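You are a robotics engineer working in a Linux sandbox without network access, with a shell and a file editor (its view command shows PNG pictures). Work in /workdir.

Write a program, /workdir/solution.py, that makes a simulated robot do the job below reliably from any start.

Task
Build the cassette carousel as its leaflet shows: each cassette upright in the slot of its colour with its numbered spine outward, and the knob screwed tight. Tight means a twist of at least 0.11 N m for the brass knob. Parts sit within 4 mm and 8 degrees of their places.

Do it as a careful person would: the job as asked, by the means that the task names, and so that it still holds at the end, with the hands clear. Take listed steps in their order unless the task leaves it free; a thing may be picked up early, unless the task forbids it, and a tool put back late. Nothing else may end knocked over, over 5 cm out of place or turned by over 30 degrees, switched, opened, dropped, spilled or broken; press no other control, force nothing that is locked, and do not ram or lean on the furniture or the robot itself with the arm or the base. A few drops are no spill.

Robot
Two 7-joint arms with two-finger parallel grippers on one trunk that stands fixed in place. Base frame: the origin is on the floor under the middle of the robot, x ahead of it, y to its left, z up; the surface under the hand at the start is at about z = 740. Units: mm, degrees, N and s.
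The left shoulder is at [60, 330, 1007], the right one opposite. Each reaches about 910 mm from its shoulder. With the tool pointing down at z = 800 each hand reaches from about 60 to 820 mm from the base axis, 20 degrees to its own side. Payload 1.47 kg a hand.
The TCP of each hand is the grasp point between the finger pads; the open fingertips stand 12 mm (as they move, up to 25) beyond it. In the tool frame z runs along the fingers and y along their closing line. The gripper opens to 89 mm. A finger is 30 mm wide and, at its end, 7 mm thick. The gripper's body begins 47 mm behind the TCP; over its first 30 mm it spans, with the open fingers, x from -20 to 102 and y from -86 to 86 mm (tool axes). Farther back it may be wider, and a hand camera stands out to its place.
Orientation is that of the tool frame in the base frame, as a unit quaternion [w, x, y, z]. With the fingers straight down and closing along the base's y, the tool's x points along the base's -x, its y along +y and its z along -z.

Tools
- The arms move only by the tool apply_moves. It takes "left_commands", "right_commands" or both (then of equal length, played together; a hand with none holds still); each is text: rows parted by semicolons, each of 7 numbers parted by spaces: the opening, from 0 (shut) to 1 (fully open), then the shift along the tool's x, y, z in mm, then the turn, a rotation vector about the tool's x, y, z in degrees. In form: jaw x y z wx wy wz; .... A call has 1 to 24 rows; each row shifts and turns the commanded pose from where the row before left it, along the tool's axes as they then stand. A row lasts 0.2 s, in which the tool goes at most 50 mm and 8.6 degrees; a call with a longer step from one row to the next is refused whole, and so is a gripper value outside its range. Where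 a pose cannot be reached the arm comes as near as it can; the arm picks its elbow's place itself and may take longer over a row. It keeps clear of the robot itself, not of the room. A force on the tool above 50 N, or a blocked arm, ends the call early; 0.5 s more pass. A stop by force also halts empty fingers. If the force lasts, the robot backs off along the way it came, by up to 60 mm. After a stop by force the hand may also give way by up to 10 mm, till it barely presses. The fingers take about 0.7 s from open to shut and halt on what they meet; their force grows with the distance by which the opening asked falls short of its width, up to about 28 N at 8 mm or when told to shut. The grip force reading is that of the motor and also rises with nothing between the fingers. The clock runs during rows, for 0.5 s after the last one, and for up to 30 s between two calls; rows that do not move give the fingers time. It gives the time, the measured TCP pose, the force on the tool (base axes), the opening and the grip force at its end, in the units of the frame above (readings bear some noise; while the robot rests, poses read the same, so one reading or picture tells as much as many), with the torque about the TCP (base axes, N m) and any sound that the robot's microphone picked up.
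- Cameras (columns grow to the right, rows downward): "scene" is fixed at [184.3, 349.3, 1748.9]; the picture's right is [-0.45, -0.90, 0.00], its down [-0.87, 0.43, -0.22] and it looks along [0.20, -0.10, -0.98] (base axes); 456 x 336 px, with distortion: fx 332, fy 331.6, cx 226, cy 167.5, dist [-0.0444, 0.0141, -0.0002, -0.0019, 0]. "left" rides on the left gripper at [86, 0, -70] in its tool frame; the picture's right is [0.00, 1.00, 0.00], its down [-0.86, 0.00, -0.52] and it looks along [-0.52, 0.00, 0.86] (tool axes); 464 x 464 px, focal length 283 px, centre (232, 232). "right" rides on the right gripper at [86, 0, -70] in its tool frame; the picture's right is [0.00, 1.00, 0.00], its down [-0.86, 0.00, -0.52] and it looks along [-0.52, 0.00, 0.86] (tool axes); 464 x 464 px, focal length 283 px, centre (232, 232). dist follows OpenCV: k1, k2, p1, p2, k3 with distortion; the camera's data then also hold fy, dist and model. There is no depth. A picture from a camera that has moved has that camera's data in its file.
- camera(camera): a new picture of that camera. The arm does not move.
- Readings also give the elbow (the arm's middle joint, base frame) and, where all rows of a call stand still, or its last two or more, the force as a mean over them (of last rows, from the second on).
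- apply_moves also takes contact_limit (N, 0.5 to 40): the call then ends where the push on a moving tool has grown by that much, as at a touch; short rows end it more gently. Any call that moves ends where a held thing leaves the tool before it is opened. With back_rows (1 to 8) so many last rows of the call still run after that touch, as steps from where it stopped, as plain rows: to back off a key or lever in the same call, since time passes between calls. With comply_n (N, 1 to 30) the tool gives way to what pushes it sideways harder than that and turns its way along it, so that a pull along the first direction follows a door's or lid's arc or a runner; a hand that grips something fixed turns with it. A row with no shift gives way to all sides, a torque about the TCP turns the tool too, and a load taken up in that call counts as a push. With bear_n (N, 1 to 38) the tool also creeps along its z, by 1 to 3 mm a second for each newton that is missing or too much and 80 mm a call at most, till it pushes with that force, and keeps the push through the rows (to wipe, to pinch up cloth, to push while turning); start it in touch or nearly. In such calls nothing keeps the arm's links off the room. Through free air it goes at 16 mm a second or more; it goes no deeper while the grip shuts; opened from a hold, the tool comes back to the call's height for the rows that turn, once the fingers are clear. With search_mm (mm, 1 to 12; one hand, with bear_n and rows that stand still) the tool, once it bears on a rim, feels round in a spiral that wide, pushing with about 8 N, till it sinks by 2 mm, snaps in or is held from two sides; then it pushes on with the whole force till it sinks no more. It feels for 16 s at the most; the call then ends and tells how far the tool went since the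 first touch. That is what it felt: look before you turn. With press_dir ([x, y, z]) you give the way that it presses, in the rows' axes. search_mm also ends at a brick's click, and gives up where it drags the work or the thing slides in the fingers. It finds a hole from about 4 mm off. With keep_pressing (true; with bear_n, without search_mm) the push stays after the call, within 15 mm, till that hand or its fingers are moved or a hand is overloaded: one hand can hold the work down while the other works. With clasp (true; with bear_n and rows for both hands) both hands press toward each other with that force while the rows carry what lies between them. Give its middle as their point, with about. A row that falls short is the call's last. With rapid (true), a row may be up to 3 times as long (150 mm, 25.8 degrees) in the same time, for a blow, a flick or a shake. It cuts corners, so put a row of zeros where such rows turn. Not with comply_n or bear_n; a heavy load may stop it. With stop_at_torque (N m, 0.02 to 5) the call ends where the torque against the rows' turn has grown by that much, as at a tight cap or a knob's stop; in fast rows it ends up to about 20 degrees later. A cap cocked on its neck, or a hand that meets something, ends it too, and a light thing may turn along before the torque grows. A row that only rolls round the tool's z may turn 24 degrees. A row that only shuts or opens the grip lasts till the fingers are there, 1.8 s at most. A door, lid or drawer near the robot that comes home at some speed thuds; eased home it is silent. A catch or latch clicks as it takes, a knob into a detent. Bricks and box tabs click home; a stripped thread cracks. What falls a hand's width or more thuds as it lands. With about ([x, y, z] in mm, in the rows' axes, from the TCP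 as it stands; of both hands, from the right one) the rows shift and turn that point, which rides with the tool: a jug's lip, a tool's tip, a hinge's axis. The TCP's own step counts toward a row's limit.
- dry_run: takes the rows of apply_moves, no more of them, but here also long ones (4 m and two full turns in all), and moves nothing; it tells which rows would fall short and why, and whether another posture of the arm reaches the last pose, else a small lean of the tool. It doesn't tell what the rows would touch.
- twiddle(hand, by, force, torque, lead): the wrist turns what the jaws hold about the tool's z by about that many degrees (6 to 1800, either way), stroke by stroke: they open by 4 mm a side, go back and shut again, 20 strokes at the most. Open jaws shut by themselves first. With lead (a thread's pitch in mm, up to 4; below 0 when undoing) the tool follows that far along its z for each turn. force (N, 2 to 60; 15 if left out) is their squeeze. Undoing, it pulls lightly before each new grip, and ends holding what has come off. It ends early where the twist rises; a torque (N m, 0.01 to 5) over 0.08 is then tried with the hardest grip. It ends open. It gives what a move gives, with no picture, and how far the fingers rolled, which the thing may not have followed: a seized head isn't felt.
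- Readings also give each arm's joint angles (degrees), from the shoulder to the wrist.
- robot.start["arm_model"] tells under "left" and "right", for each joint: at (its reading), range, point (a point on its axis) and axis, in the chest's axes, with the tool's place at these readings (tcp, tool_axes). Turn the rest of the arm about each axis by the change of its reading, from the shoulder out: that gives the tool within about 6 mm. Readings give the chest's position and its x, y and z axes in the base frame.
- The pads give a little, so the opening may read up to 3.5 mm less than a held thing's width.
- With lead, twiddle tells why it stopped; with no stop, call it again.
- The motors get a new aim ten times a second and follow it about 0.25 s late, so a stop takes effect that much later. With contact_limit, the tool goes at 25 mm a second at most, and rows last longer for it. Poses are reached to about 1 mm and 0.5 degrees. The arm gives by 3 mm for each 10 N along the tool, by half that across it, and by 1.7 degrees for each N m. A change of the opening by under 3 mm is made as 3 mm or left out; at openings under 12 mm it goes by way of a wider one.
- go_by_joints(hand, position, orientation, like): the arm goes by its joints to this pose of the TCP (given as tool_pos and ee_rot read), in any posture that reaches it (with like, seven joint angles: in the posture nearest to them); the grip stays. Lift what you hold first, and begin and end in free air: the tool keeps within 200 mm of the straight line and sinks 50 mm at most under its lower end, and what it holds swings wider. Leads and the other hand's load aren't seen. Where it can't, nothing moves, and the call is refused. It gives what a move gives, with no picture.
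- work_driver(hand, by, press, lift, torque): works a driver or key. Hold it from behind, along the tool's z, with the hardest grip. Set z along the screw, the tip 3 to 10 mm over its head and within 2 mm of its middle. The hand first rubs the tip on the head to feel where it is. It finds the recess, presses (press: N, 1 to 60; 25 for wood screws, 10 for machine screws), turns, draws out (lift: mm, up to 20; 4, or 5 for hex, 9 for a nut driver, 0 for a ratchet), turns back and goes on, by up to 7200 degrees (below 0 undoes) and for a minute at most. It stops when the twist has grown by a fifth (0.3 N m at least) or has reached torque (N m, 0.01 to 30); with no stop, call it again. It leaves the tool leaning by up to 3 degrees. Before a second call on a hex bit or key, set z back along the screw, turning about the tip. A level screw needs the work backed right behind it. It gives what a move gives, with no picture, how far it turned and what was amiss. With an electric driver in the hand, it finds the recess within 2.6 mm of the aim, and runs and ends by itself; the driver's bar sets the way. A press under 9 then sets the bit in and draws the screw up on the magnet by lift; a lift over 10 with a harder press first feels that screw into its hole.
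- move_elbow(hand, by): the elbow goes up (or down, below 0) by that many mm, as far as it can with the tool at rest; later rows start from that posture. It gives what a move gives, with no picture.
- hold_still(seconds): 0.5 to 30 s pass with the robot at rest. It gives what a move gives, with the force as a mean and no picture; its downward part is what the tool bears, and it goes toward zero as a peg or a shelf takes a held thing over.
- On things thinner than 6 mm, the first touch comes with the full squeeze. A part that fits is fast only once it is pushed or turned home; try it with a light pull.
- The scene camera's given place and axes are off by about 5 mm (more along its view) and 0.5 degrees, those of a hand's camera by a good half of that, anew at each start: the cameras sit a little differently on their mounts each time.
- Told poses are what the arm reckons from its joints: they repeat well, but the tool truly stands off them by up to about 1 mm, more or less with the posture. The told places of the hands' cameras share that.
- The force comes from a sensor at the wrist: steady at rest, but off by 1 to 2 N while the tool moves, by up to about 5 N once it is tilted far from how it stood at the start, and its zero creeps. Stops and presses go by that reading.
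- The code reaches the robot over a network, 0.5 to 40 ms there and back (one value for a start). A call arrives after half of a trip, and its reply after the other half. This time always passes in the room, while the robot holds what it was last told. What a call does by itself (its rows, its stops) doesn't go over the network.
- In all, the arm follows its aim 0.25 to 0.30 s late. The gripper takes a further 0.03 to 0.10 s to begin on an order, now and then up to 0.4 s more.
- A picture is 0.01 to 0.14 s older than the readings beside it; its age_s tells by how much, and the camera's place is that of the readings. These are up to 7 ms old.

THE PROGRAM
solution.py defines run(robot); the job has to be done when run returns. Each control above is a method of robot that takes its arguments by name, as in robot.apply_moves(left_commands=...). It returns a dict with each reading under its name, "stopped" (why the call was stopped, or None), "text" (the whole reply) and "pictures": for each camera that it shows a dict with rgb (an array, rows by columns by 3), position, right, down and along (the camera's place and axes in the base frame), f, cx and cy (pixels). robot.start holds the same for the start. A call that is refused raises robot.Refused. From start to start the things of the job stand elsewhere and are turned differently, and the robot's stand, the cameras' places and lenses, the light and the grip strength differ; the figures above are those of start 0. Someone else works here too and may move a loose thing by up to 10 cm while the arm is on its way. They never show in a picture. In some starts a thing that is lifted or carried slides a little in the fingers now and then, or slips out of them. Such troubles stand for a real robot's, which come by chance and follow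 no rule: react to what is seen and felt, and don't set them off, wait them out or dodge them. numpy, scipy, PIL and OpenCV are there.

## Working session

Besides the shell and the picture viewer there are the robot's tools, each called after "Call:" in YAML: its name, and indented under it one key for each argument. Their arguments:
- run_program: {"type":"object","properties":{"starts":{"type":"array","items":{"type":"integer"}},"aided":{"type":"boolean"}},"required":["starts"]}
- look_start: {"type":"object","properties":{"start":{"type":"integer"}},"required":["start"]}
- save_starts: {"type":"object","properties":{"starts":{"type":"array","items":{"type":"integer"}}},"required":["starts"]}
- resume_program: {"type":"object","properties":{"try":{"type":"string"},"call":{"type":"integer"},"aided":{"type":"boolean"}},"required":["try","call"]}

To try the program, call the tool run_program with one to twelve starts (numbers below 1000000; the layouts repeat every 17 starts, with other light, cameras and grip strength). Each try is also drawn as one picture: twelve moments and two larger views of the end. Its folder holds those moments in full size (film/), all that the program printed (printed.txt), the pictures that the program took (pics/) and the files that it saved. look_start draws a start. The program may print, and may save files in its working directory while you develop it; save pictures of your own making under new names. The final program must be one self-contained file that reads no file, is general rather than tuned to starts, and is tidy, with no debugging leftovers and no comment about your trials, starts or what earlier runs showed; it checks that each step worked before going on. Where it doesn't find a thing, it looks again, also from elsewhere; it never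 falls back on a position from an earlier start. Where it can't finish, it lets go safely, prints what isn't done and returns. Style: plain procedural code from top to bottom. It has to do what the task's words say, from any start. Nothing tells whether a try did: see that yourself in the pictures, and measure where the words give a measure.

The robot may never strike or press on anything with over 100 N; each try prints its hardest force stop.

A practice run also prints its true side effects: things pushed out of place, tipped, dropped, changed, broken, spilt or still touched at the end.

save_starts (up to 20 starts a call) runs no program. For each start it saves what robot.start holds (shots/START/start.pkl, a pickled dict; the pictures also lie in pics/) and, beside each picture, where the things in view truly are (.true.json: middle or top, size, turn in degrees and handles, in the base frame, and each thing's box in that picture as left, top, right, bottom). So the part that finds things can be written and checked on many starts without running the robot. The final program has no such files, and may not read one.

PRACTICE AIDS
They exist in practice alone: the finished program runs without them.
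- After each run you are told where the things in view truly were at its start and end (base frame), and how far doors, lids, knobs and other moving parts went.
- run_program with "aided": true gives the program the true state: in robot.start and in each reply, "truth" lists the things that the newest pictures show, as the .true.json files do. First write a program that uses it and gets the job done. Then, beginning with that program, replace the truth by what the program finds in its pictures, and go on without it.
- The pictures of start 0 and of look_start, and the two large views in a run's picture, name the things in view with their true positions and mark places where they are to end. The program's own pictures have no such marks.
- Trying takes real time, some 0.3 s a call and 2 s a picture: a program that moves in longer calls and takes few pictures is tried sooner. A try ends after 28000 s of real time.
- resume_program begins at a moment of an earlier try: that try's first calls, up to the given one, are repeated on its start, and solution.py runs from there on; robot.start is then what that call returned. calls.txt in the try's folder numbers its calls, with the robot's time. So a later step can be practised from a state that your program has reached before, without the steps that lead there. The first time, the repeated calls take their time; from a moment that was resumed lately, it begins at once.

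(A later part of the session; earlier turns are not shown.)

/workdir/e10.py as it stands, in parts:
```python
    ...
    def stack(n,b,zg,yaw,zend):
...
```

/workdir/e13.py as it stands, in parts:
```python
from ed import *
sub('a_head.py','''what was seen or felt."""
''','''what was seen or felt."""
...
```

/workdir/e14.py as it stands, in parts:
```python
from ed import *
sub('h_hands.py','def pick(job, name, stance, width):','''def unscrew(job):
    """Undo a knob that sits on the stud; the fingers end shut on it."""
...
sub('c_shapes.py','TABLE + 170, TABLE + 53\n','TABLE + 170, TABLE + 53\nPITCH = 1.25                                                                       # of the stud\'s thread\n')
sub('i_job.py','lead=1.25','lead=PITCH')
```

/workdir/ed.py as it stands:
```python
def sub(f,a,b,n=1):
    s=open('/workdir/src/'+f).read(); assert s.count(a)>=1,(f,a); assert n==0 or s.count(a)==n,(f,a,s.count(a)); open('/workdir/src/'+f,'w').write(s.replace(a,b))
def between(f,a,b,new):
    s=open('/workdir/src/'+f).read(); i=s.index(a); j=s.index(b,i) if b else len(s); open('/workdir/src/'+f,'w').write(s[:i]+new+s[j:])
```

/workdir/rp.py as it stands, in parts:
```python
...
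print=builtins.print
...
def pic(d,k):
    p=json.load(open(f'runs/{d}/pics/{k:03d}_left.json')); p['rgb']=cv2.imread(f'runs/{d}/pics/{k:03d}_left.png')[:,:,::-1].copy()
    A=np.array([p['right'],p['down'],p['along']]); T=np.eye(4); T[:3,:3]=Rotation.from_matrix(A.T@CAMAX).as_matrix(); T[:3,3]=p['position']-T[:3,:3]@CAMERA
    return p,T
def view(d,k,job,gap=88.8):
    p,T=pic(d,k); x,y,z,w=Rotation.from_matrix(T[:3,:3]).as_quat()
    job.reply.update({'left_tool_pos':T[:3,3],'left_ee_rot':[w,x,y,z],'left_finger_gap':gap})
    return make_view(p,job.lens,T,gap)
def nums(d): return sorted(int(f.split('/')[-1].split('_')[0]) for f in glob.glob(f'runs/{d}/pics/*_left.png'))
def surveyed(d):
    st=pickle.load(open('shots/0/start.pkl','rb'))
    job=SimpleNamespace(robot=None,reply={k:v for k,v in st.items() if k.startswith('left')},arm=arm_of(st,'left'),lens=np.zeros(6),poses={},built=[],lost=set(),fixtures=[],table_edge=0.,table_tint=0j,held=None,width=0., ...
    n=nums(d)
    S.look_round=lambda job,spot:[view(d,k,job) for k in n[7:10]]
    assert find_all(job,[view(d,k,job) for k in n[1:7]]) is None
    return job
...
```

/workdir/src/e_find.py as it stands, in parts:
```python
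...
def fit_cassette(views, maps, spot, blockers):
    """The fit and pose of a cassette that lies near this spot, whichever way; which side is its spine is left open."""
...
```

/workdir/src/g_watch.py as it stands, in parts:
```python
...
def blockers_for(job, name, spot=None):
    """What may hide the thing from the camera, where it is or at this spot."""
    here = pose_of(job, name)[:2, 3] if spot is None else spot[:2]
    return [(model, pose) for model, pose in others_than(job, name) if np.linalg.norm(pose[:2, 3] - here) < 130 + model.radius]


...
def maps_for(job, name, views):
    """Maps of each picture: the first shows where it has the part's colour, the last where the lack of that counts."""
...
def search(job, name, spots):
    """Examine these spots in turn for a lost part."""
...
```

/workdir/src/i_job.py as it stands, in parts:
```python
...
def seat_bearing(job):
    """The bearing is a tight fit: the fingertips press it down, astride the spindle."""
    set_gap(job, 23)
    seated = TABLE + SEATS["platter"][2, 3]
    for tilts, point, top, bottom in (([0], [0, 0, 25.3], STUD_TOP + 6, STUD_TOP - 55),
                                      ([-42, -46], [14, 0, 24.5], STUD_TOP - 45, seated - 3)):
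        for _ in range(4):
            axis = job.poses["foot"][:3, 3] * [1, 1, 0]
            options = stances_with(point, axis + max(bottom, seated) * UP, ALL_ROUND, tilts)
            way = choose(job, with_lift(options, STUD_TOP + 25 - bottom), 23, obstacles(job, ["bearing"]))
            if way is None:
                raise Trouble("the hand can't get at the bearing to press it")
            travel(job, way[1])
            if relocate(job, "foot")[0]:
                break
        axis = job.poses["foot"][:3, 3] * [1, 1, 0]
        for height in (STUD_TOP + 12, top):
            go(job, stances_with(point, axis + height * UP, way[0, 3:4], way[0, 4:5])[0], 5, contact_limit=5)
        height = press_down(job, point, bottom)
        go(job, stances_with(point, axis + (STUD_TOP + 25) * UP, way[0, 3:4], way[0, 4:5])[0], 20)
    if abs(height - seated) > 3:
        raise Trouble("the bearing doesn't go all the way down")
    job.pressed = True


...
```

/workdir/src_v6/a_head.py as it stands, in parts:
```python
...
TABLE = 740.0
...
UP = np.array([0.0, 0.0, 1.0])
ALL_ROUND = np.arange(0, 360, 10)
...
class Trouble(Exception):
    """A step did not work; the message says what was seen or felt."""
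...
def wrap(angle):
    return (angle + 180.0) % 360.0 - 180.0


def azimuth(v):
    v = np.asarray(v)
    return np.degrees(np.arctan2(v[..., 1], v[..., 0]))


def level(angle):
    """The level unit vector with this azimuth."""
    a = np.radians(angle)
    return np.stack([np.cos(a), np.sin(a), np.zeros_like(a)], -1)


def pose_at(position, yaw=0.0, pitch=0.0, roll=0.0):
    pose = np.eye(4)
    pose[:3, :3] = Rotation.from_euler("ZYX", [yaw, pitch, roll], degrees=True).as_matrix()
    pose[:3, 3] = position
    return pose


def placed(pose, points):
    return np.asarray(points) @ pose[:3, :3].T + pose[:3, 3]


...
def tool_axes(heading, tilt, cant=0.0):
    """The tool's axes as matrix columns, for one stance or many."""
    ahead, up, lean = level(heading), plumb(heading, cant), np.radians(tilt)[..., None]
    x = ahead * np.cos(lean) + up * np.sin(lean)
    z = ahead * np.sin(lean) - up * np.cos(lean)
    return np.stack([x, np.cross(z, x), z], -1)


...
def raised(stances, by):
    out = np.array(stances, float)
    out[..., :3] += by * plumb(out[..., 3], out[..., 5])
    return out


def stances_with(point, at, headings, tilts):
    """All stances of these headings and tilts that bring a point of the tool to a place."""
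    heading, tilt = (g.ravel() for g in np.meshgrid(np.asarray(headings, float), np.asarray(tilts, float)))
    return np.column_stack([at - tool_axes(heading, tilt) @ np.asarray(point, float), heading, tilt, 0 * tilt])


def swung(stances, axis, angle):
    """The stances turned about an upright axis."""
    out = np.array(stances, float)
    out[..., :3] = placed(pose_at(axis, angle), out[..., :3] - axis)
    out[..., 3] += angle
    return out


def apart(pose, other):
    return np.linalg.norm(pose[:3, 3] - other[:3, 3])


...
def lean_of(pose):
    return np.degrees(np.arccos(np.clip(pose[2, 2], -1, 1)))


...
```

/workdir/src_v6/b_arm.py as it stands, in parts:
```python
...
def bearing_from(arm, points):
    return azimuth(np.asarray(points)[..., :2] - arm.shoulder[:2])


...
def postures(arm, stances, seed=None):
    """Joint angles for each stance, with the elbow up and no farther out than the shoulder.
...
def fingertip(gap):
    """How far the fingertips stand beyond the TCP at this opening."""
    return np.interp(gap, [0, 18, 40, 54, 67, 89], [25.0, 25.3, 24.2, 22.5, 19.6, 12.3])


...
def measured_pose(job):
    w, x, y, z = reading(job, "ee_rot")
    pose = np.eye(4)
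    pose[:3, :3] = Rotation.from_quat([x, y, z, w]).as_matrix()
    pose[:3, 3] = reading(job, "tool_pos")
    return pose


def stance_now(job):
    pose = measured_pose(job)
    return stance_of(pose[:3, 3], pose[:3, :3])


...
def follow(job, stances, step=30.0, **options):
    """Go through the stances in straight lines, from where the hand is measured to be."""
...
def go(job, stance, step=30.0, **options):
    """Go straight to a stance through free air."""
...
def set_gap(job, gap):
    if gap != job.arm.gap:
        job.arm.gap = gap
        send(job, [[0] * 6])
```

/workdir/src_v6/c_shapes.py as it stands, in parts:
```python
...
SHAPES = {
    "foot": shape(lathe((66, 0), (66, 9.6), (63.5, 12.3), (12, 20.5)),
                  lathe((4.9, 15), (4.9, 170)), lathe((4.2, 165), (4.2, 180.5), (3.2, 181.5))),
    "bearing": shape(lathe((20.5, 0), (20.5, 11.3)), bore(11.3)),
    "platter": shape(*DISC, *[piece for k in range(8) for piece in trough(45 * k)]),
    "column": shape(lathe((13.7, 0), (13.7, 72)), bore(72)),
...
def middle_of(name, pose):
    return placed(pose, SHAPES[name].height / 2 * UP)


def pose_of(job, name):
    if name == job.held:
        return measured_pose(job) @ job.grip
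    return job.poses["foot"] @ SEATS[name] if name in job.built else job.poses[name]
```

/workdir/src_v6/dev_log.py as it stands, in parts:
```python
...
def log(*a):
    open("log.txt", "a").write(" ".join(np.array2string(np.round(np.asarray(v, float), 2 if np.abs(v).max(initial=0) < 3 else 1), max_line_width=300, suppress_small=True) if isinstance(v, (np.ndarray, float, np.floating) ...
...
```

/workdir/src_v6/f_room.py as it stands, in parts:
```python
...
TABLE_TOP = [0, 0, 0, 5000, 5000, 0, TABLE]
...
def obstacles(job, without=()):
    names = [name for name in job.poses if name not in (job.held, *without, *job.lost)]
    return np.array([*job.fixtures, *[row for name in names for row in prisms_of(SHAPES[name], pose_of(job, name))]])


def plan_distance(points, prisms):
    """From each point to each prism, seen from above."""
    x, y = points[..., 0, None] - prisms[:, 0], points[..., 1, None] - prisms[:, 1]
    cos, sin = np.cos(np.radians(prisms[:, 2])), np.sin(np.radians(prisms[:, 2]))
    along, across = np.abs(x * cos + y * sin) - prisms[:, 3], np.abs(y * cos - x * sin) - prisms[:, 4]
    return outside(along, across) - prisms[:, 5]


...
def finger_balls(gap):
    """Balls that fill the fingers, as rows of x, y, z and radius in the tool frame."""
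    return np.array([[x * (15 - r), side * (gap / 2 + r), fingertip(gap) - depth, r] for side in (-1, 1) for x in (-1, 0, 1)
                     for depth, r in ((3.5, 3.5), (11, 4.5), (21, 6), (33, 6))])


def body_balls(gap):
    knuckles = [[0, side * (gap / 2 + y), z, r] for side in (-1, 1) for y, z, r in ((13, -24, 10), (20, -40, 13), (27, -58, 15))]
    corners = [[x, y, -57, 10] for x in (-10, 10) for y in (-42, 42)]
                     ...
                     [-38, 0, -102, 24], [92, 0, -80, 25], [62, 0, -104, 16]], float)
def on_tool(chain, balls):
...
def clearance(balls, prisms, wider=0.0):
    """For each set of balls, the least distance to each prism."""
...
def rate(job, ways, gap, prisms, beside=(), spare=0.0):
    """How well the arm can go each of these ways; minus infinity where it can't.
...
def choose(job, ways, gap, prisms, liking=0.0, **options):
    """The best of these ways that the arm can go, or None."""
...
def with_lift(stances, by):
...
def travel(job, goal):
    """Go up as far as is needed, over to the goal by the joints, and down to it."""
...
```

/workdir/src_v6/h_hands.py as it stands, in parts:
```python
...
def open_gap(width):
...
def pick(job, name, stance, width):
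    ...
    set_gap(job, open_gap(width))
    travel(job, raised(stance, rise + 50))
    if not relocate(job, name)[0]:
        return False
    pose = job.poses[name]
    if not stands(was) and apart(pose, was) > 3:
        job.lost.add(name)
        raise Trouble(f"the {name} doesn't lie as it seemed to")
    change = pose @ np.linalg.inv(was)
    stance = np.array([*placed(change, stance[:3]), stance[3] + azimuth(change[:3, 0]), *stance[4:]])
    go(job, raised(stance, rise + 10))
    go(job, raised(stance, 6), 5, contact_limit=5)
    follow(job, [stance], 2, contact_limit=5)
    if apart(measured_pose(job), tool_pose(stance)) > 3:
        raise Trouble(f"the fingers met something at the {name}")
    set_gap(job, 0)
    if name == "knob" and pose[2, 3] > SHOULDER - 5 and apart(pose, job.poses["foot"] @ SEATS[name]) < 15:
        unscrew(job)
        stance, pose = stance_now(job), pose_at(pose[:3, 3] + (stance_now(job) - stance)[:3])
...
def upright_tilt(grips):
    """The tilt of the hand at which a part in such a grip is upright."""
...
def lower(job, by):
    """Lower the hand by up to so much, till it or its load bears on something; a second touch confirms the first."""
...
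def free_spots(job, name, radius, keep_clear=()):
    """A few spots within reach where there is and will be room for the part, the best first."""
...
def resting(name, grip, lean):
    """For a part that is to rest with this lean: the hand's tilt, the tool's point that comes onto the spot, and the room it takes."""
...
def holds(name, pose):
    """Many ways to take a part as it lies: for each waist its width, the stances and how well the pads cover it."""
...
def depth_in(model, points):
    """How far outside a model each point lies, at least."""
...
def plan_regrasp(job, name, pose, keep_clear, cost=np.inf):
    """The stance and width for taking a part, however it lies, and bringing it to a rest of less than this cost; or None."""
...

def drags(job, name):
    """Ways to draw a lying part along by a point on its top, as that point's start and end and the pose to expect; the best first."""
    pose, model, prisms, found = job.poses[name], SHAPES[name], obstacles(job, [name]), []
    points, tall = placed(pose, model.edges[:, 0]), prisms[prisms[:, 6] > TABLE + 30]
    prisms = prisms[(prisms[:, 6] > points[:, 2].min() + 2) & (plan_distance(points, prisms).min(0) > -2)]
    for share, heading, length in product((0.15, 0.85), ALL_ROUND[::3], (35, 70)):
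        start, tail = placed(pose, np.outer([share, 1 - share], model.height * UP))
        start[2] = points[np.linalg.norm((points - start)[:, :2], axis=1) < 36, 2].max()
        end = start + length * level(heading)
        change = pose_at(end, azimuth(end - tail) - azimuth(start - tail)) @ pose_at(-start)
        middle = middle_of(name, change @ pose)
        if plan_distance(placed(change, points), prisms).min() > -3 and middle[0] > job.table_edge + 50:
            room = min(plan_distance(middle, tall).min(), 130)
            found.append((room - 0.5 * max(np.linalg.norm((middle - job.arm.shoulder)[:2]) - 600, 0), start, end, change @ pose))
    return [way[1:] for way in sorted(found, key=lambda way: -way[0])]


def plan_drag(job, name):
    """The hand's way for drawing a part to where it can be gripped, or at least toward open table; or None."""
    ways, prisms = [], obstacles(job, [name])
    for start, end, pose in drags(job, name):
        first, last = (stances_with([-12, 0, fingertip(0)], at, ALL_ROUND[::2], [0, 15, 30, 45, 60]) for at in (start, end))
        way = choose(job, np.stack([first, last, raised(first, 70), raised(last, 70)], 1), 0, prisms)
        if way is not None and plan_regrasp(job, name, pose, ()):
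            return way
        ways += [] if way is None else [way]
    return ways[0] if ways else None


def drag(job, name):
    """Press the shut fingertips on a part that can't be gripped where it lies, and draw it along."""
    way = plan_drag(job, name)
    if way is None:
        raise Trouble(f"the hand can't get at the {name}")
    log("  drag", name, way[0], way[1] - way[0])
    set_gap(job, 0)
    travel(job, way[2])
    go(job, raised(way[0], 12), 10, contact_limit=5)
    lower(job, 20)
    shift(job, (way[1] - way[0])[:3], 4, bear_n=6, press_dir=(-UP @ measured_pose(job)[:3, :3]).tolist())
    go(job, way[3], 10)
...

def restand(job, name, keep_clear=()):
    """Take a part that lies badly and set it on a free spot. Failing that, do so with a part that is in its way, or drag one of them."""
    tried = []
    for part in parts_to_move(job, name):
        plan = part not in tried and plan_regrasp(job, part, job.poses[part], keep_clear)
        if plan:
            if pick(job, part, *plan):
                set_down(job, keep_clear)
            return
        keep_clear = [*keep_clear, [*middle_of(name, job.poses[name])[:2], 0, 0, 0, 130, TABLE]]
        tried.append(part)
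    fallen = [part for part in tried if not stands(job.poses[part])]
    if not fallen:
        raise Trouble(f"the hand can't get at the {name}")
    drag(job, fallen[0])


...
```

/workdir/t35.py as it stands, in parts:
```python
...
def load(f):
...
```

```bash
cd /workdir && rm src/dev_res.py; cat > t38.py <<'E'
from rp import *
import time
d='042_start212'; job=surveyed(d)
job.built=['foot','bearing','platter','column','green','yellow','orange','red','pink']
job.poses['foot']=pose_at([685,118,TABLE],azimuth(np.array([619-685,130-118])))
print({k:np.round(middle_of(k,pose_of(job,k))) for k in job.poses})
n=[k for k in nums(d) if k>=520]
print(n[:20])
T={k:pic(d,k)[1] for k in n}
n=[k for k in n if T[k][2,3]<1000]
S.log=lambda *a:None
job.lost={'purple'}
out=[]
i=0
while i+2<len(n):
    tri=n[i:i+3]
    h=[azimuth(T[k][:3,0]) for k in tri]
    if not (h[0]<-90 and abs(h[1])<40): i+=1; continue
    views=[view(d,k,job) for k in tri]
    v=views[1]; spot=v.position+v.axes[2]*(v.position[2]-748)/-v.axes[2,2]
    fit,pose=fit_cassette(views,maps_for(job,'purple',views),spot,blockers_for(job,'purple',spot))
    print(tri,round(fit,2),np.round(middle_of('purple',pose)),round(azimuth(pose[:3,2])%180),round(lean_of(pose)),flush=True)
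    out.append((tri,pose)); i+=3
    if len(out)>=26: break
job.lost=set()
pickle.dump((job,out),open('s212.pkl','wb'))
E
OMP_NUM_THREADS=1 python3 t38.py
```

```text
calibrated platter 0.98
calibrated foot 1.34
rack 424 [2.87 6.41 4.77 5.6  5.28 0.25 2.98 0.6 ] spines -4.65
crown [(1.25, [506.0, -69.0]), (0.2, [242.0, 42.0]), (0.17, [270.0, 55.0]), (0.15, [595.0, 486.0])]
column [(1.39, [542.0, 94.0]), (0.55, [904.0, 506.0]), (0.55, [957.0, -157.0]), (0.45, [160.0, 507.0])]
bearing [(1.08, [537.0, 365.0]), (0.29, [867.0, 279.0]), (0.2, [538.0, 482.0]), (0.16, [485.0, -131.0])]
knob [(0.79, [863.0, 278.0]), (0.29, [444.0, 450.0]), (0.24, [960.0, -159.0]), (0.22, [227.0, -51.0])]
lens [ 2.6  -2.51  2.43  0.24 -0.05 -0.2 ]
{'platter': array([685., 118., 795.]), 'foot': array([685., 118., 831.]), 'teal': array([648., 257., 798.]), 'orange': array([631.,  80., 832.]), 'purple': array([648., 349., 798.]), 'green': array([723.,  64., 832.]), 'yellow': array([673.,  53., 832.]), 'blue': array([752., 303., 798.]), 'red': array([620., 130., 832.]), 'pink': array([647., 172., 832.]), 'crown': array([506., -70., 750.]), 'column': array([685., 118., 853.]), 'bearing': array([685., 118., 766.]), 'knob': array([863., 278., 756.])}
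[527, 554, 559, 571, 596, 603, 614, 638, 644, 656, 681, 687, 698, 723, 729, 741, 767, 773, 785, 810]
[554, 559, 571] 1.18 [839. 390. 748.] 105 90
[596, 603, 614] 1.19 [839. 321. 748.] 100 90
[638, 644, 656] 1.24 [839. 393. 748.] 101 90
[681, 687, 698] 1.16 [901. 427. 748.] 101 90
[723, 729, 741] 1.18 [842. 392. 748.] 101 90
[767, 773, 785] 1.27 [842. 323. 748.] 101 90
[810, 816, 828] 1.27 [843. 394. 748.] 101 90
[854, 860, 873] 1.27 [844. 321. 748.] 101 90
[897, 903, 916] 1.25 [847. 393. 748.] 102 90
[941, 948, 960] 1.28 [848. 325. 748.] 102 90
[988, 994, 1000] 1.27 [848. 325. 748.] 102 90
[1023, 1029, 1041] 1.26 [848. 393. 748.] 102 90
[1066, 1072, 1084] 1.2 [885. 454. 748.] 102 90
[1111, 1117, 1129] 1.16 [830. 419. 748.] 97 90
[1155, 1160, 1172] 1.14 [831. 351. 748.] 91 90
[1197, 1202, 1214] 1.2 [832. 421. 748.] 92 90
[1238, 1244, 1256] 1.2 [862. 403. 748.] 92 90
[1281, 1286, 1298] 1.13 [830. 345. 749.] 90 90
[1323, 1328, 1339] 1.18 [833. 415. 748.] 91 90
[1364, 1370, 1382] 1.22 [869. 415. 748.] 91 90
[1408, 1413, 1425] 1.16 [835. 354. 748.] 92 90
[1455, 1460, 1471] 1.1 [835. 353. 748.] 92 90
[1484, 1490, 1497] 0.0 [837. 298. 748.] 92 91
[1517, 1523, 1535] 1.22 [837. 389. 748.] 92 90
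[1559, 1564, 1576] 1.28 [869. 406. 748.] 92 90
[1602, 1607, 1619] 1.18 [835. 346. 748.] 92 91
```

```bash
cd /workdir && python3 - <<'E'
from ed import *
between('a_head.py','def swung(','def apart(','''def carried(stances, change):
    """The stances after a change of pose that only shifts, and turns about an upright axis."""
    out = np.array(stances, float)
    out[..., :3] = placed(change, out[..., :3])
    out[..., 3] += azimuth(change[:3, 0])
    return out


def swung(stances, axis, angle):
    return carried(stances, pose_at(axis, angle) @ pose_at(-axis))


''')
sub('h_hands.py','''    change = pose @ np.linalg.inv(was)
    stance = np.array([*placed(change, stance[:3]), stance[3] + azimuth(change[:3, 0]), *stance[4:]])
''','''    stance = carried(stance, pose @ np.linalg.inv(was))
''')
sub('i_job.py','''    axis = job.poses["foot"][:3, 3]
    start = swung(way[0], foot[:3, 3], azimuth(job.poses["foot"][:3, 0]) - azimuth(foot[:3, 0]))
    start[:3] += axis - foot[:3, 3]
''','''    axis, start = job.poses["foot"][:3, 3], carried(way[0], job.poses["foot"] @ np.linalg.inv(foot))
''')
between('h_hands.py','def drags(','def restand(','''def drags(job, name):
    """Free ways to shift and turn a lying part, each as three changes of its pose; the best come first.

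    It should come to open table and within easy reach. Far off, the hand can only take a part that points toward the arm.
    """
    pose, prisms, found = job.poses[name], obstacles(job, [name]), []
    here, points, tall = middle_of(name, pose), placed(pose, SHAPES[name].edges[:, 0]), prisms[prisms[:, 6] > TABLE + 30]
    prisms = prisms[(prisms[:, 6] > points[:, 2].min() + 2) & (plan_distance(points, prisms).min(0) > -4)]
    for heading, length, turn in product(ALL_ROUND[::3], (35, 70), (0, -35, 35, -70, 70)):
        there = here + length * level(heading)
        changes = [pose_at(here + (there - here) * k / 3, turn * k / 3) @ pose_at(-here) for k in (1, 2, 3)]
        if all(plan_distance(placed(change, points), prisms).min() > -4 for change in changes) and there[0] > job.table_edge + 50:
            far = max(np.linalg.norm((there - job.arm.shoulder)[:2]) - 600, 0)
            askew = abs(wrap(2 * (azimuth(pose[:3, 2]) + turn - bearing_from(job.arm, there)))) / 180
            found.append((min(plan_distance(there, tall).min(), 130) - (0.3 + 0.6 * askew) * far - 0.1 * abs(turn), changes))
    return [changes for _, changes in sorted(found, key=lambda pair: -pair[0])]


def plan_drag(job, name):
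    """The stance and the changes for drawing a part to where it can be gripped, or at least to a better place; or None."""
    pose, prisms, plans = job.poses[name], obstacles(job, [name]), []
    points, spots = placed(pose, SHAPES[name].edges[:, 0]), placed(pose, np.outer([0.5, 0.15, 0.85], SHAPES[name].height * UP))
    spots[:, 2] = [points[np.linalg.norm((points - spot)[:, :2], axis=1) < 37, 2].max() for spot in spots]
    options = np.vstack([stances_with([-12, 0, fingertip(0)], spot, ALL_ROUND[::2], [0, 15, 30, 45, 60]) for spot in spots])
    options = options[np.isfinite(rate(job, with_lift(options, 70), 0, prisms))]
    liking = -0.2 * options[:, 4] - 0.2 * np.linalg.norm((options[:, :3] - spots[0])[:, :2], axis=1)
    for changes in drags(job, name):
        ways = [options, raised(options, 70), *[carried(options, change) for change in changes]]
        way = choose(job, np.stack([*ways, raised(ways[-1], 70)], 1), 0, prisms, liking)
        if way is not None and plan_regrasp(job, name, changes[-1] @ pose, ()):
            return way[0], changes
        plans += [] if way is None else [(way[0], changes)]
    return plans[0] if plans else None


def drag(job, name):
    """Press the shut fingertips on a part that can't be gripped where it lies; it then follows them as they shift and turn."""
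    plan = plan_drag(job, name)
    if plan is None:
        raise Trouble(f"the hand can't get at the {name}")
    stance, changes = plan
    log("  drag", name, stance, "to", middle_of(name, changes[-1] @ job.poses[name]), "turn", azimuth(changes[-1][:3, 0]))
    set_gap(job, 0)
    travel(job, raised(stance, 70))
    go(job, raised(stance, 12), 10, contact_limit=5)
    lower(job, 20)
    down = -UP @ measured_pose(job)[:3, :3]
    follow(job, [carried(stance_now(job), change) for change in changes], 4, bear_n=6, press_dir=down.tolist())
    go(job, raised(stance_now(job), 70), 10)
    job.lost.add(name)
    search(job, name, [middle_of(name, changes[1] @ job.poses[name])])


''')
E
./mk.sh dev_log.py; cat > t39.py <<'E'
from rp import *
import time
job,out=pickle.load(open('s212.pkl','rb'))
S.log=lambda *a:None
for tri,pose in out[:2]+out[3:4]+out[12:15]:
    job.poses['purple']=pose
    for k in range(4):
        t=time.time(); pose=job.poses['purple']
        print(np.round(middle_of('purple',pose)),round(azimuth(pose[:3,2])),end=' ')
        g=plan_regrasp(job,'purple',pose,())
        if g: print('grasp',np.round(g[0]),g[1],round(time.time()-t,1)); break
        p=plan_drag(job,'purple')
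        print('drag',p and np.round(p[0]),round(time.time()-t,1),flush=True)
        if not p: break
        job.poses['purple']=p[1][-1]@pose
    print()
E
OMP_NUM_THREADS=1 python3 t39.py; grep -n camera runs/042_start212/calls.txt | awk -F: '$1>480 && $1<600'
```

```text
[839. 390. 748.] 105 drag [827. 428. 784. 340.  30.   0.] 0.8
[869. 407. 748.] 175 grasp [826. 411. 764. 175. -20.   0.] 69 0.3

[839. 321. 748.] 100 drag [831. 360. 784. 320.  30.   0.] 1.8
[874. 382. 748.] 135 drag [872. 382. 784.   0.  30.   0.] 0.7
[856. 412. 748.] 170 grasp [831. 416. 766. 170. -30.   1.] 69 0.3

[901. 427. 748.] 101 drag [899. 390. 783.   0.  45.   0.] 6.0
[883. 397. 748.] 66 drag [866. 362. 784.   0.  30.   0.] 12.1
[866. 427. 748.] 31 drag [864. 427. 784.  20.  30.   0.] 52.8
[848. 397. 748.] -4 drag [846. 398. 784. 340.  30.   0.] 26.7

[885. 454. 748.] 102 drag [884. 416. 783.   0.  45.   0.] 4.8
[850. 393. 748.] 67 drag [848. 392. 784.  40.  30.   0.] 19.8
[880. 411. 748.] 32 drag [878. 410. 784.  20.  30.   0.] 47.9
[850. 393. 748.] -3 drag [848. 394. 784. 340.  30.   0.] 31.1

[830. 419. 748.] 97 drag [829. 417. 784.  60.  30.   0.] 12.5
[865. 419. 748.] 27 drag [829. 401. 784.  20.  30.   0.] 50.2
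[896. 401. 748.] -8 drag [856. 407. 784.   0.  30.   0.] 47.4
[861. 462. 748.] 27 grasp [815. 439. 766.  27.  60.   1.] 69 3.1

[831. 351. 748.] 91 drag [829. 391. 784. 320.  30.   0.] 0.6
[891. 386. 748.] 161 grasp [890. 387. 769. -19.  50.   0.] 69 0.3

481:481 633.2 s camera
506:506 679.4 s camera
511:511 685.0 s camera
523:523 701.7 s camera
547:547 748.8 s camera
553:553 755.3 s camera
564:564 772.7 s camera
587:587 819.2 s camera
593:593 825.5 s camera
```

```bash
cd /workdir && grep -n "RESTS\b" -A4 src/c_shapes.py | head -20; grep -n "WAISTS" -A4 src/c_shapes.py | head; cat > t40.py <<'E'
from rp import *
import time
job,out=pickle.load(open('s212.pkl','rb'))
pose=out[0][1]; m=middle_of('purple',pose)
name='purple'
pose=pose_at([848,397,m[2]],-4-azimuth(pose[:3,2]))@pose_at(-m)@pose; job.poses[name]=pose
prisms=obstacles(job,[name]); near = np.vstack([prisms[plan_distance(pose[:3, 3], prisms) < 400], TABLE_TOP])
for width, stances, covers in holds(name, pose):
        tools = SimpleNamespace(tcp=stances[:, :3], tool=tool_axes(*stances[:, 3:].T))
        hand = on_tool(tools, np.vstack([finger_balls(open_gap(width)), body_balls(open_gap(width))]))
        keep = np.flatnonzero((covers > 0.2) & (clearance(on_tool(tools, finger_balls(width)), near).min(1) > 2)
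                              & (clearance(hand, near).min(1) > 0.5))
        print(width,len(stances),len(keep))
        keep = [k for k in keep if np.all(depth_in(SHAPES[name], placed(np.linalg.inv(pose), hand[k, :, :3])) > hand[k, :, 3] + 1)]
        w=rate(job, with_lift(stances[keep], 110), open_gap(width), prisms)
        r0=postures(job.arm,stances[keep])[1]; r1=postures(job.arm,raised(stances[keep],110))[1]
        for k,a,b,c in zip(keep,w,r0,r1): print(np.round(stances[k]),round(covers[k],2),a,round(b),round(c))
E
OMP_NUM_THREADS=1 python3 t40.py
```

```text
99:RESTS = {"bearing": {0: 0, 180: 0, 30: 1}, "platter": {0: 0}, "column": {0: 0, 180: 0, 90: 6},
100-         "crown": {0: 0, 30: 1, 72: 2, 180: 8}, "knob": {0: 0, 12: 1, 90: 6}, **{colour: {0: 0, 90: 6} for colour in SLOTS}}
101-
102-
103-def cassette_skin():
94:WAISTS = {"bearing": [(41, 0, 2, 9)], "platter": [(41.6, 0, 29, 44)],
95-          "column": [(27.4, 0, 3, 69)], "crown": [(39.6, 0, 8, 18), (83.6, 0, 1, 5)], "knob": [(31.6, 0, 17, 25)],
96-          **{colour: [(16.6, 32, 3, 106), (69, 6, 3, 106)] for colour in SLOTS}}
97-
98-# The leans with which a part can be let go on the table, and how far each leaves it from standing right.
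69 1680 134
[814. 400. 769. 176. -30.  -0.] 0.32 -13.575711385383475 9 17
[851. 397. 767. 176. -30.  -0.] 0.42 -6.800431833947773 16 14
[840. 398. 765. 176. -30.  -0.] 0.55 -17.39796870826208 14 15
[881. 395. 765. 176. -30.  -0.] 0.51 -inf -2 0
[848. 397. 767. 176. -30.  -0.] 0.46 -9.168474102913653 16 14
[834. 398. 771. 176. -30.  -0.] 0.24 -7.199658018934667 13 15
[834. 398. 770. 176. -20.  -0.] 0.3 1.6709503458506925 12 9
[886. 394. 769. 176. -20.  -0.] 0.31 -inf -100 -100
[878. 395. 768. 176. -20.  -0.] 0.41 -inf -100 -100
[848. 397. 766. 176. -20.  -0.] 0.55 -inf 1 -2
[862. 396. 766. 176. -10.  -0.] 0.57 -inf -100 -100
[892. 394. 767. 176. -10.  -0.] 0.39 -inf -100 -100
[842. 398. 766. 176. -10.  -0.] 0.55 -inf -100 -100
[839. 398. 763. 176. -10.  -0.] 0.73 -inf -100 -100
[841. 398. 764. 176. -10.  -0.] 0.65 -inf -100 -100
[853. 397. 768. 176. -10.  -0.] 0.42 -inf -100 -100
[818. 399. 764. 176. -10.  -0.] 0.7 -inf -6 -19
[820. 399. 763. 176. -10.  -0.] 0.72 -inf -10 -100
[880. 395. 767. 176. -10.  -0.] 0.49 -inf -100 -100
[836. 398. 769. 176. -10.  -0.] 0.36 -inf -100 -100
[829. 398. 765. 176.   0.  -0.] 0.64 -inf -100 -100
[823. 399. 764. 176.   0.  -0.] 0.68 -inf -100 -100
[867. 396. 761. 176.   0.  -0.] 0.82 -inf -100 -100
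[855. 397. 768. 176.   0.  -0.] 0.41 -inf -100 -100
[842. 398. 762. 176.   0.  -0.] 0.77 -inf -100 -100
[868. 396. 768. 176.   0.  -0.] 0.44 -inf -100 -100
[838. 398. 765. 176.   0.  -0.] 0.6 -inf -100 -100
[894. 394. 766. 176.   0.  -0.] 0.47 -inf -100 -100
[878. 395. 764. 176.   0.  -0.] 0.68 -inf -100 -100
[879. 395. 767. 176.   0.  -0.] 0.47 -inf -100 -100
[890. 394. 763. 176.   0.  -0.] 0.68 -inf -100 -100
[823. 399. 769. 176.   0.  -0.] 0.41 -inf -100 -100
[843. 397. 768. 176.   0.  -0.] 0.44 -inf -100 -100
[870. 396. 763. 176.   0.  -0.] 0.73 -inf -100 -100
[882. 395. 768. 176.   0.  -0.] 0.41 -inf -100 -100
[810. 400. 770. 176.   0.  -0.] 0.33 -inf -100 -100
[870. 396. 766. 176.   0.  -0.] 0.53 -inf -100 -100
[865. 396. 762. 176.   0.  -0.] 0.77 -inf -100 -100
[826. 399. 765. 176.  10.  -0.] 0.61 -inf -100 -100
[870. 396. 770. 176.  10.  -0.] 0.33 -inf -100 -100
[863. 396. 766. 176.  10.  -0.] 0.57 -inf -100 -100
[893. 394. 765. 176.  10.  -0.] 0.55 -inf -100 -100
[846. 397. 765. 176.  10.  -0.] 0.58 -inf -100 -100
[887. 394. 763. 176.  10.  -0.] 0.69 -inf -100 -100
[833. 398. 766. 176.  10.  -0.] 0.56 -inf -100 -100
[817. 399. 764. 176.  10.  -0.] 0.69 -inf -100 -100
[819. 399. 766. 176.  10.  -0.] 0.54 -inf -100 -100
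[857. 397. 771. 176.  10.  -0.] 0.27 -inf -100 -100
[861. 396. 765. 176.  20.  -0.] 0.58 -inf -100 -100
[841. 398. 768. 176.  20.  -0.] 0.44 -inf -100 -100
[870. 396. 771. 176.  20.  -0.] 0.25 -inf -100 -100
[824. 399. 768. 176.  20.  -0.] 0.42 -inf -100 -100
[831. 398. 766. 176.  20.  -0.] 0.52 -inf -100 -100
[868. 396. 770. 176.  30.  -0.] 0.26 -inf -100 -100
[897. 394. 767. 176.  30.  -0.] 0.35 -inf -100 -100
[854. 397. 767. 176.  30.  -0.] 0.46 -inf -100 -100
[817. 399. 772. 176.  30.  -0.] 0.21 -inf -100 -100
[873. 395. 765. 176.  30.  -0.] 0.56 -inf -100 -100
[881. 395. 768. 176.  30.  -0.] 0.38 -inf -100 -100
[830. 398. 765. 176.  40.  -0.] 0.5 -inf -100 -100
[856. 397. 770. 176.  40.  -0.] 0.26 -inf -100 -100
[812. 400. 769. 176.  40.  -0.] 0.31 -inf -100 -100
[895. 394. 767. 176.  40.  -0.] 0.36 -inf -100 -100
[877. 395. 766. 176.  50.  -0.] 0.38 -inf -100 -100
[870. 396. 768. 176.  50.  -0.] 0.3 -inf -100 -100
[873. 395. 764. 176.  60.  -0.] 0.49 -inf -100 -100
[817. 399. 764. 176.  60.  -0.] 0.48 -inf -100 -100
[859. 396. 765. 176.  60.  -0.] 0.42 -inf -100 -100
[849. 397. 765. 176.  70.  -0.] 0.33 -inf -100 -100
[849. 397. 767. 176.  70.  -0.] 0.25 -inf -100 -100
[898. 394. 767.  -4. -40.   0.] 0.35 -inf -100 -100
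[873. 395. 766.  -4. -40.   0.] 0.45 -inf -100 -100
[848. 397. 769.  -4. -40.   0.] 0.29 -inf -100 -100
[874. 395. 766.  -4. -30.   0.] 0.5 -inf -100 -100
[845. 397. 767.  -4. -30.   0.] 0.43 -inf -100 -100
[810. 400. 766.  -4. -30.   0.] 0.47 -inf -100 -100
[877. 395. 768.  -4. -30.   0.] 0.39 -inf -100 -100
[841. 398. 767.  -4. -30.   0.] 0.46 -inf -100 -100
[810. 400. 768.  -4. -30.   0.] 0.37 -inf -100 -100
[838. 398. 771.  -4. -30.   0.] 0.25 -inf -100 -100
[826. 399. 765.  -4. -20.   0.] 0.62 -inf -100 -100
[870. 396. 764.  -4. -20.   0.] 0.62 -inf -100 -100
[824. 399. 767.  -4. -20.   0.] 0.49 -inf -100 -100
[892. 394. 764.  -4. -20.   0.] 0.6 -inf -100 -100
[814. 399. 764.  -4. -20.   0.] 0.62 -inf -100 -100
[812. 400. 764.  -4. -20.   0.] 0.62 -inf -100 -100
[811. 400. 765.  -4. -20.   0.] 0.59 -inf -100 -100
[813. 400. 767.  -4. -20.   0.] 0.49 -inf -100 -100
[835. 398. 764.  -4. -20.   0.] 0.64 -inf -100 -100
[808. 400. 765.  -4. -20.   0.] 0.58 -inf -100 -100
[833. 398. 763.  -4. -10.   0.] 0.73 -inf -100 -100
[827. 399. 764.  -4. -10.   0.] 0.65 -inf -100 -100
[827. 399. 767.  -4. -10.   0.] 0.47 -inf -100 -100
[906. 393. 764.  -4. -10.   0.] 0.25 -inf -100 -100
[890. 394. 765.  -4. -10.   0.] 0.59 -inf -100 -100
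[887. 394. 765.  -4. -10.   0.] 0.59 -inf -100 -100
[859. 396. 767.  -4. -10.   0.] 0.46 -inf -100 -100
[838. 398. 770.  -4. -10.   0.] 0.3 -inf -100 -100
[837. 398. 766.  -4.   0.   0.] 0.55 -inf -100 -100
[856. 397. 762.  -4.   0.   0.] 0.77 -inf -100 -100
[892. 394. 764.  -4.   0.   0.] 0.57 -inf -100 -100
[833. 398. 763.  -4.   0.   0.] 0.72 -inf -100 -100
[818. 399. 766.  -4.   0.   0.] 0.58 -inf -100 -100
[888. 394. 765.  -4.   0.   0.] 0.59 -inf -100 -100
[856. 397. 764.  -4.   0.   0.] 0.68 -inf -100 -100
[875. 395. 769.  -4.   0.   0.] 0.39 -inf -100 -100
[895. 394. 765.  -4.  10.   0.] 0.48 -inf -100 -100
[853. 397. 769.  -4.  10.   0.] 0.36 -inf -100 -100
[851. 397. 764.  -4.  10.   0.] 0.64 -inf -100 -100
[810. 400. 768.  -4.  10.   0.] 0.4 -inf 2 -7
[837. 398. 767.  -4.  10.   0.] 0.49 -inf -100 -100
[821. 399. 763.  -4.  10.   0.] 0.74 -inf -11 -100
[906. 393. 763.  -4.  10.   0.] 0.21 -inf -100 -100
[807. 400. 769.  -4.  10.   0.] 0.39 -inf 5 -2
[881. 395. 770.  -4.  10.   0.] 0.34 -inf -100 -100
[808. 400. 770.  -4.  10.   0.] 0.34 -inf 4 -5
[887. 394. 769.  -4.  10.   0.] 0.36 -inf -100 -100
[829. 398. 764.  -4.  10.   0.] 0.67 -inf -100 -100
[874. 395. 767.  -4.  10.   0.] 0.48 -inf -100 -100
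[825. 399. 769.  -4.  20.   0.] 0.36 -0.8986820763252652 17 15
[810. 400. 766.  -4.  20.   0.] 0.5 -5.788823532517966 25 23
[885. 394. 765.  -4.  20.   0.] 0.54 -inf -100 -100
[825. 399. 766.  -4.  20.   0.] 0.56 -0.8892083916338063 17 15
[839. 398. 768.  -4.  20.   0.] 0.42 -2.7742780427948404 8 5
[857. 397. 770.  -4.  30.   0.] 0.28 7.701663765524866 16 17
[858. 396. 766.  -4.  30.   0.] 0.5 7.641999506353254 15 17
[841. 398. 768.  -4.  30.   0.] 0.37 1.8072898198404026 14 23
[824. 399. 768.  -4.  30.   0.] 0.38 -9.538252944600657 11 20
[864. 396. 768.  -4.  40.   0.] 0.34 -4.119047907930947 4 11
[809. 400. 768.  -4.  40.   0.] 0.36 -inf -5 3
[810. 400. 767.  -4.  40.   0.] 0.4 -inf -5 3
[886. 394. 765.  -4.  50.   0.] 0.44 -inf -9 0
[814. 399. 766.  -4.  60.   0.] 0.37 -inf 29 18
[879. 395. 769.  -4.  60.   0.] 0.23 -inf 7 1
```

```bash
cd /workdir && cat > t40.py <<'E'
from rp import *
import time
job,out=pickle.load(open('s212.pkl','rb'))
pose=out[0][1]; m=middle_of('purple',pose)
name='purple'
pose=pose_at([848,397,m[2]],-4-azimuth(pose[:3,2]))@pose_at(-m)@pose; job.poses[name]=pose
lo=S.leads_on; pr=S.plan_rest; depth=[0]
def L(job,name,pose,cost,kc):
    depth[0]+=1; r=lo(job,name,pose,cost,kc); depth[0]-=1
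    print('  '*depth[0],'  leads',np.round(middle_of(name,pose)),round(azimuth(pose[:3,2])),round(azimuth(pose[:3,0])),cost,r); return r
def P(job,name,grip,width,lean,*a):
    r=pr(job,name,grip,width,lean,*a)
    print('  '*depth[0],'rest',width,lean,round(upright_tilt(grip)),round(resting(name,grip,lean)[0]),len(free_spots(job,name,resting(name,grip,lean)[2])),r); return r
S.leads_on=L; S.plan_rest=P
print(plan_regrasp(job,name,pose,()))
E
OMP_NUM_THREADS=1 python3 t40.py | tail -70
```

```text
   leads [ 660. -120.  748.] 0 -90 6 False
   leads [640. -80. 748.] 40 -50 6 False
   leads [ 660. -120.  748.] -80 -170 6 False
   leads [ 700. -110.  748.] -40 -130 6 False
   leads [ 560. -190.  748.] -100 170 6 False
   leads [ 560. -190.  748.] -20 -110 6 False
   leads [ 560. -190.  748.] 20 -70 6 False
 rest 69 -90 120 30 11 None
   leads [ 660. -120.  748.] 0 -90 6 False
   leads [ 660. -120.  748.] -40 -130 6 False
   leads [ 660. -120.  748.] -80 -170 6 False
   leads [640. -80. 748.] 40 -50 6 False
   leads [ 560. -190.  748.] -20 -110 6 False
   leads [ 560. -190.  748.] -80 -170 6 False
   leads [ 560. -190.  748.] -120 150 6 False
 rest 69 -90 110 20 11 None
   leads [ 660. -120.  748.] -60 -150 6 False
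   leads [ 560. -190.  748.] -100 170 6 False
   leads [ 660. -120.  748.] 0 -90 6 False
   leads [640. -80. 748.] 40 -50 6 False
   leads [ 560. -190.  748.] -60 -150 6 False
   leads [ 560. -190.  748.] -20 -110 6 False
 rest 69 90 -110 -20 11 None
   leads [ 640. -160.  748.] -80 -170 6 False
   leads [ 660. -120.  748.] 0 -90 6 False
   leads [640. -80. 748.] 40 -50 6 False
   leads [ 560. -190.  748.] -120 150 6 False
   leads [ 560. -190.  748.] -20 -110 6 False
   leads [ 560. -190.  748.] 20 -70 6 False
 rest 69 90 -120 -30 11 None
None
```

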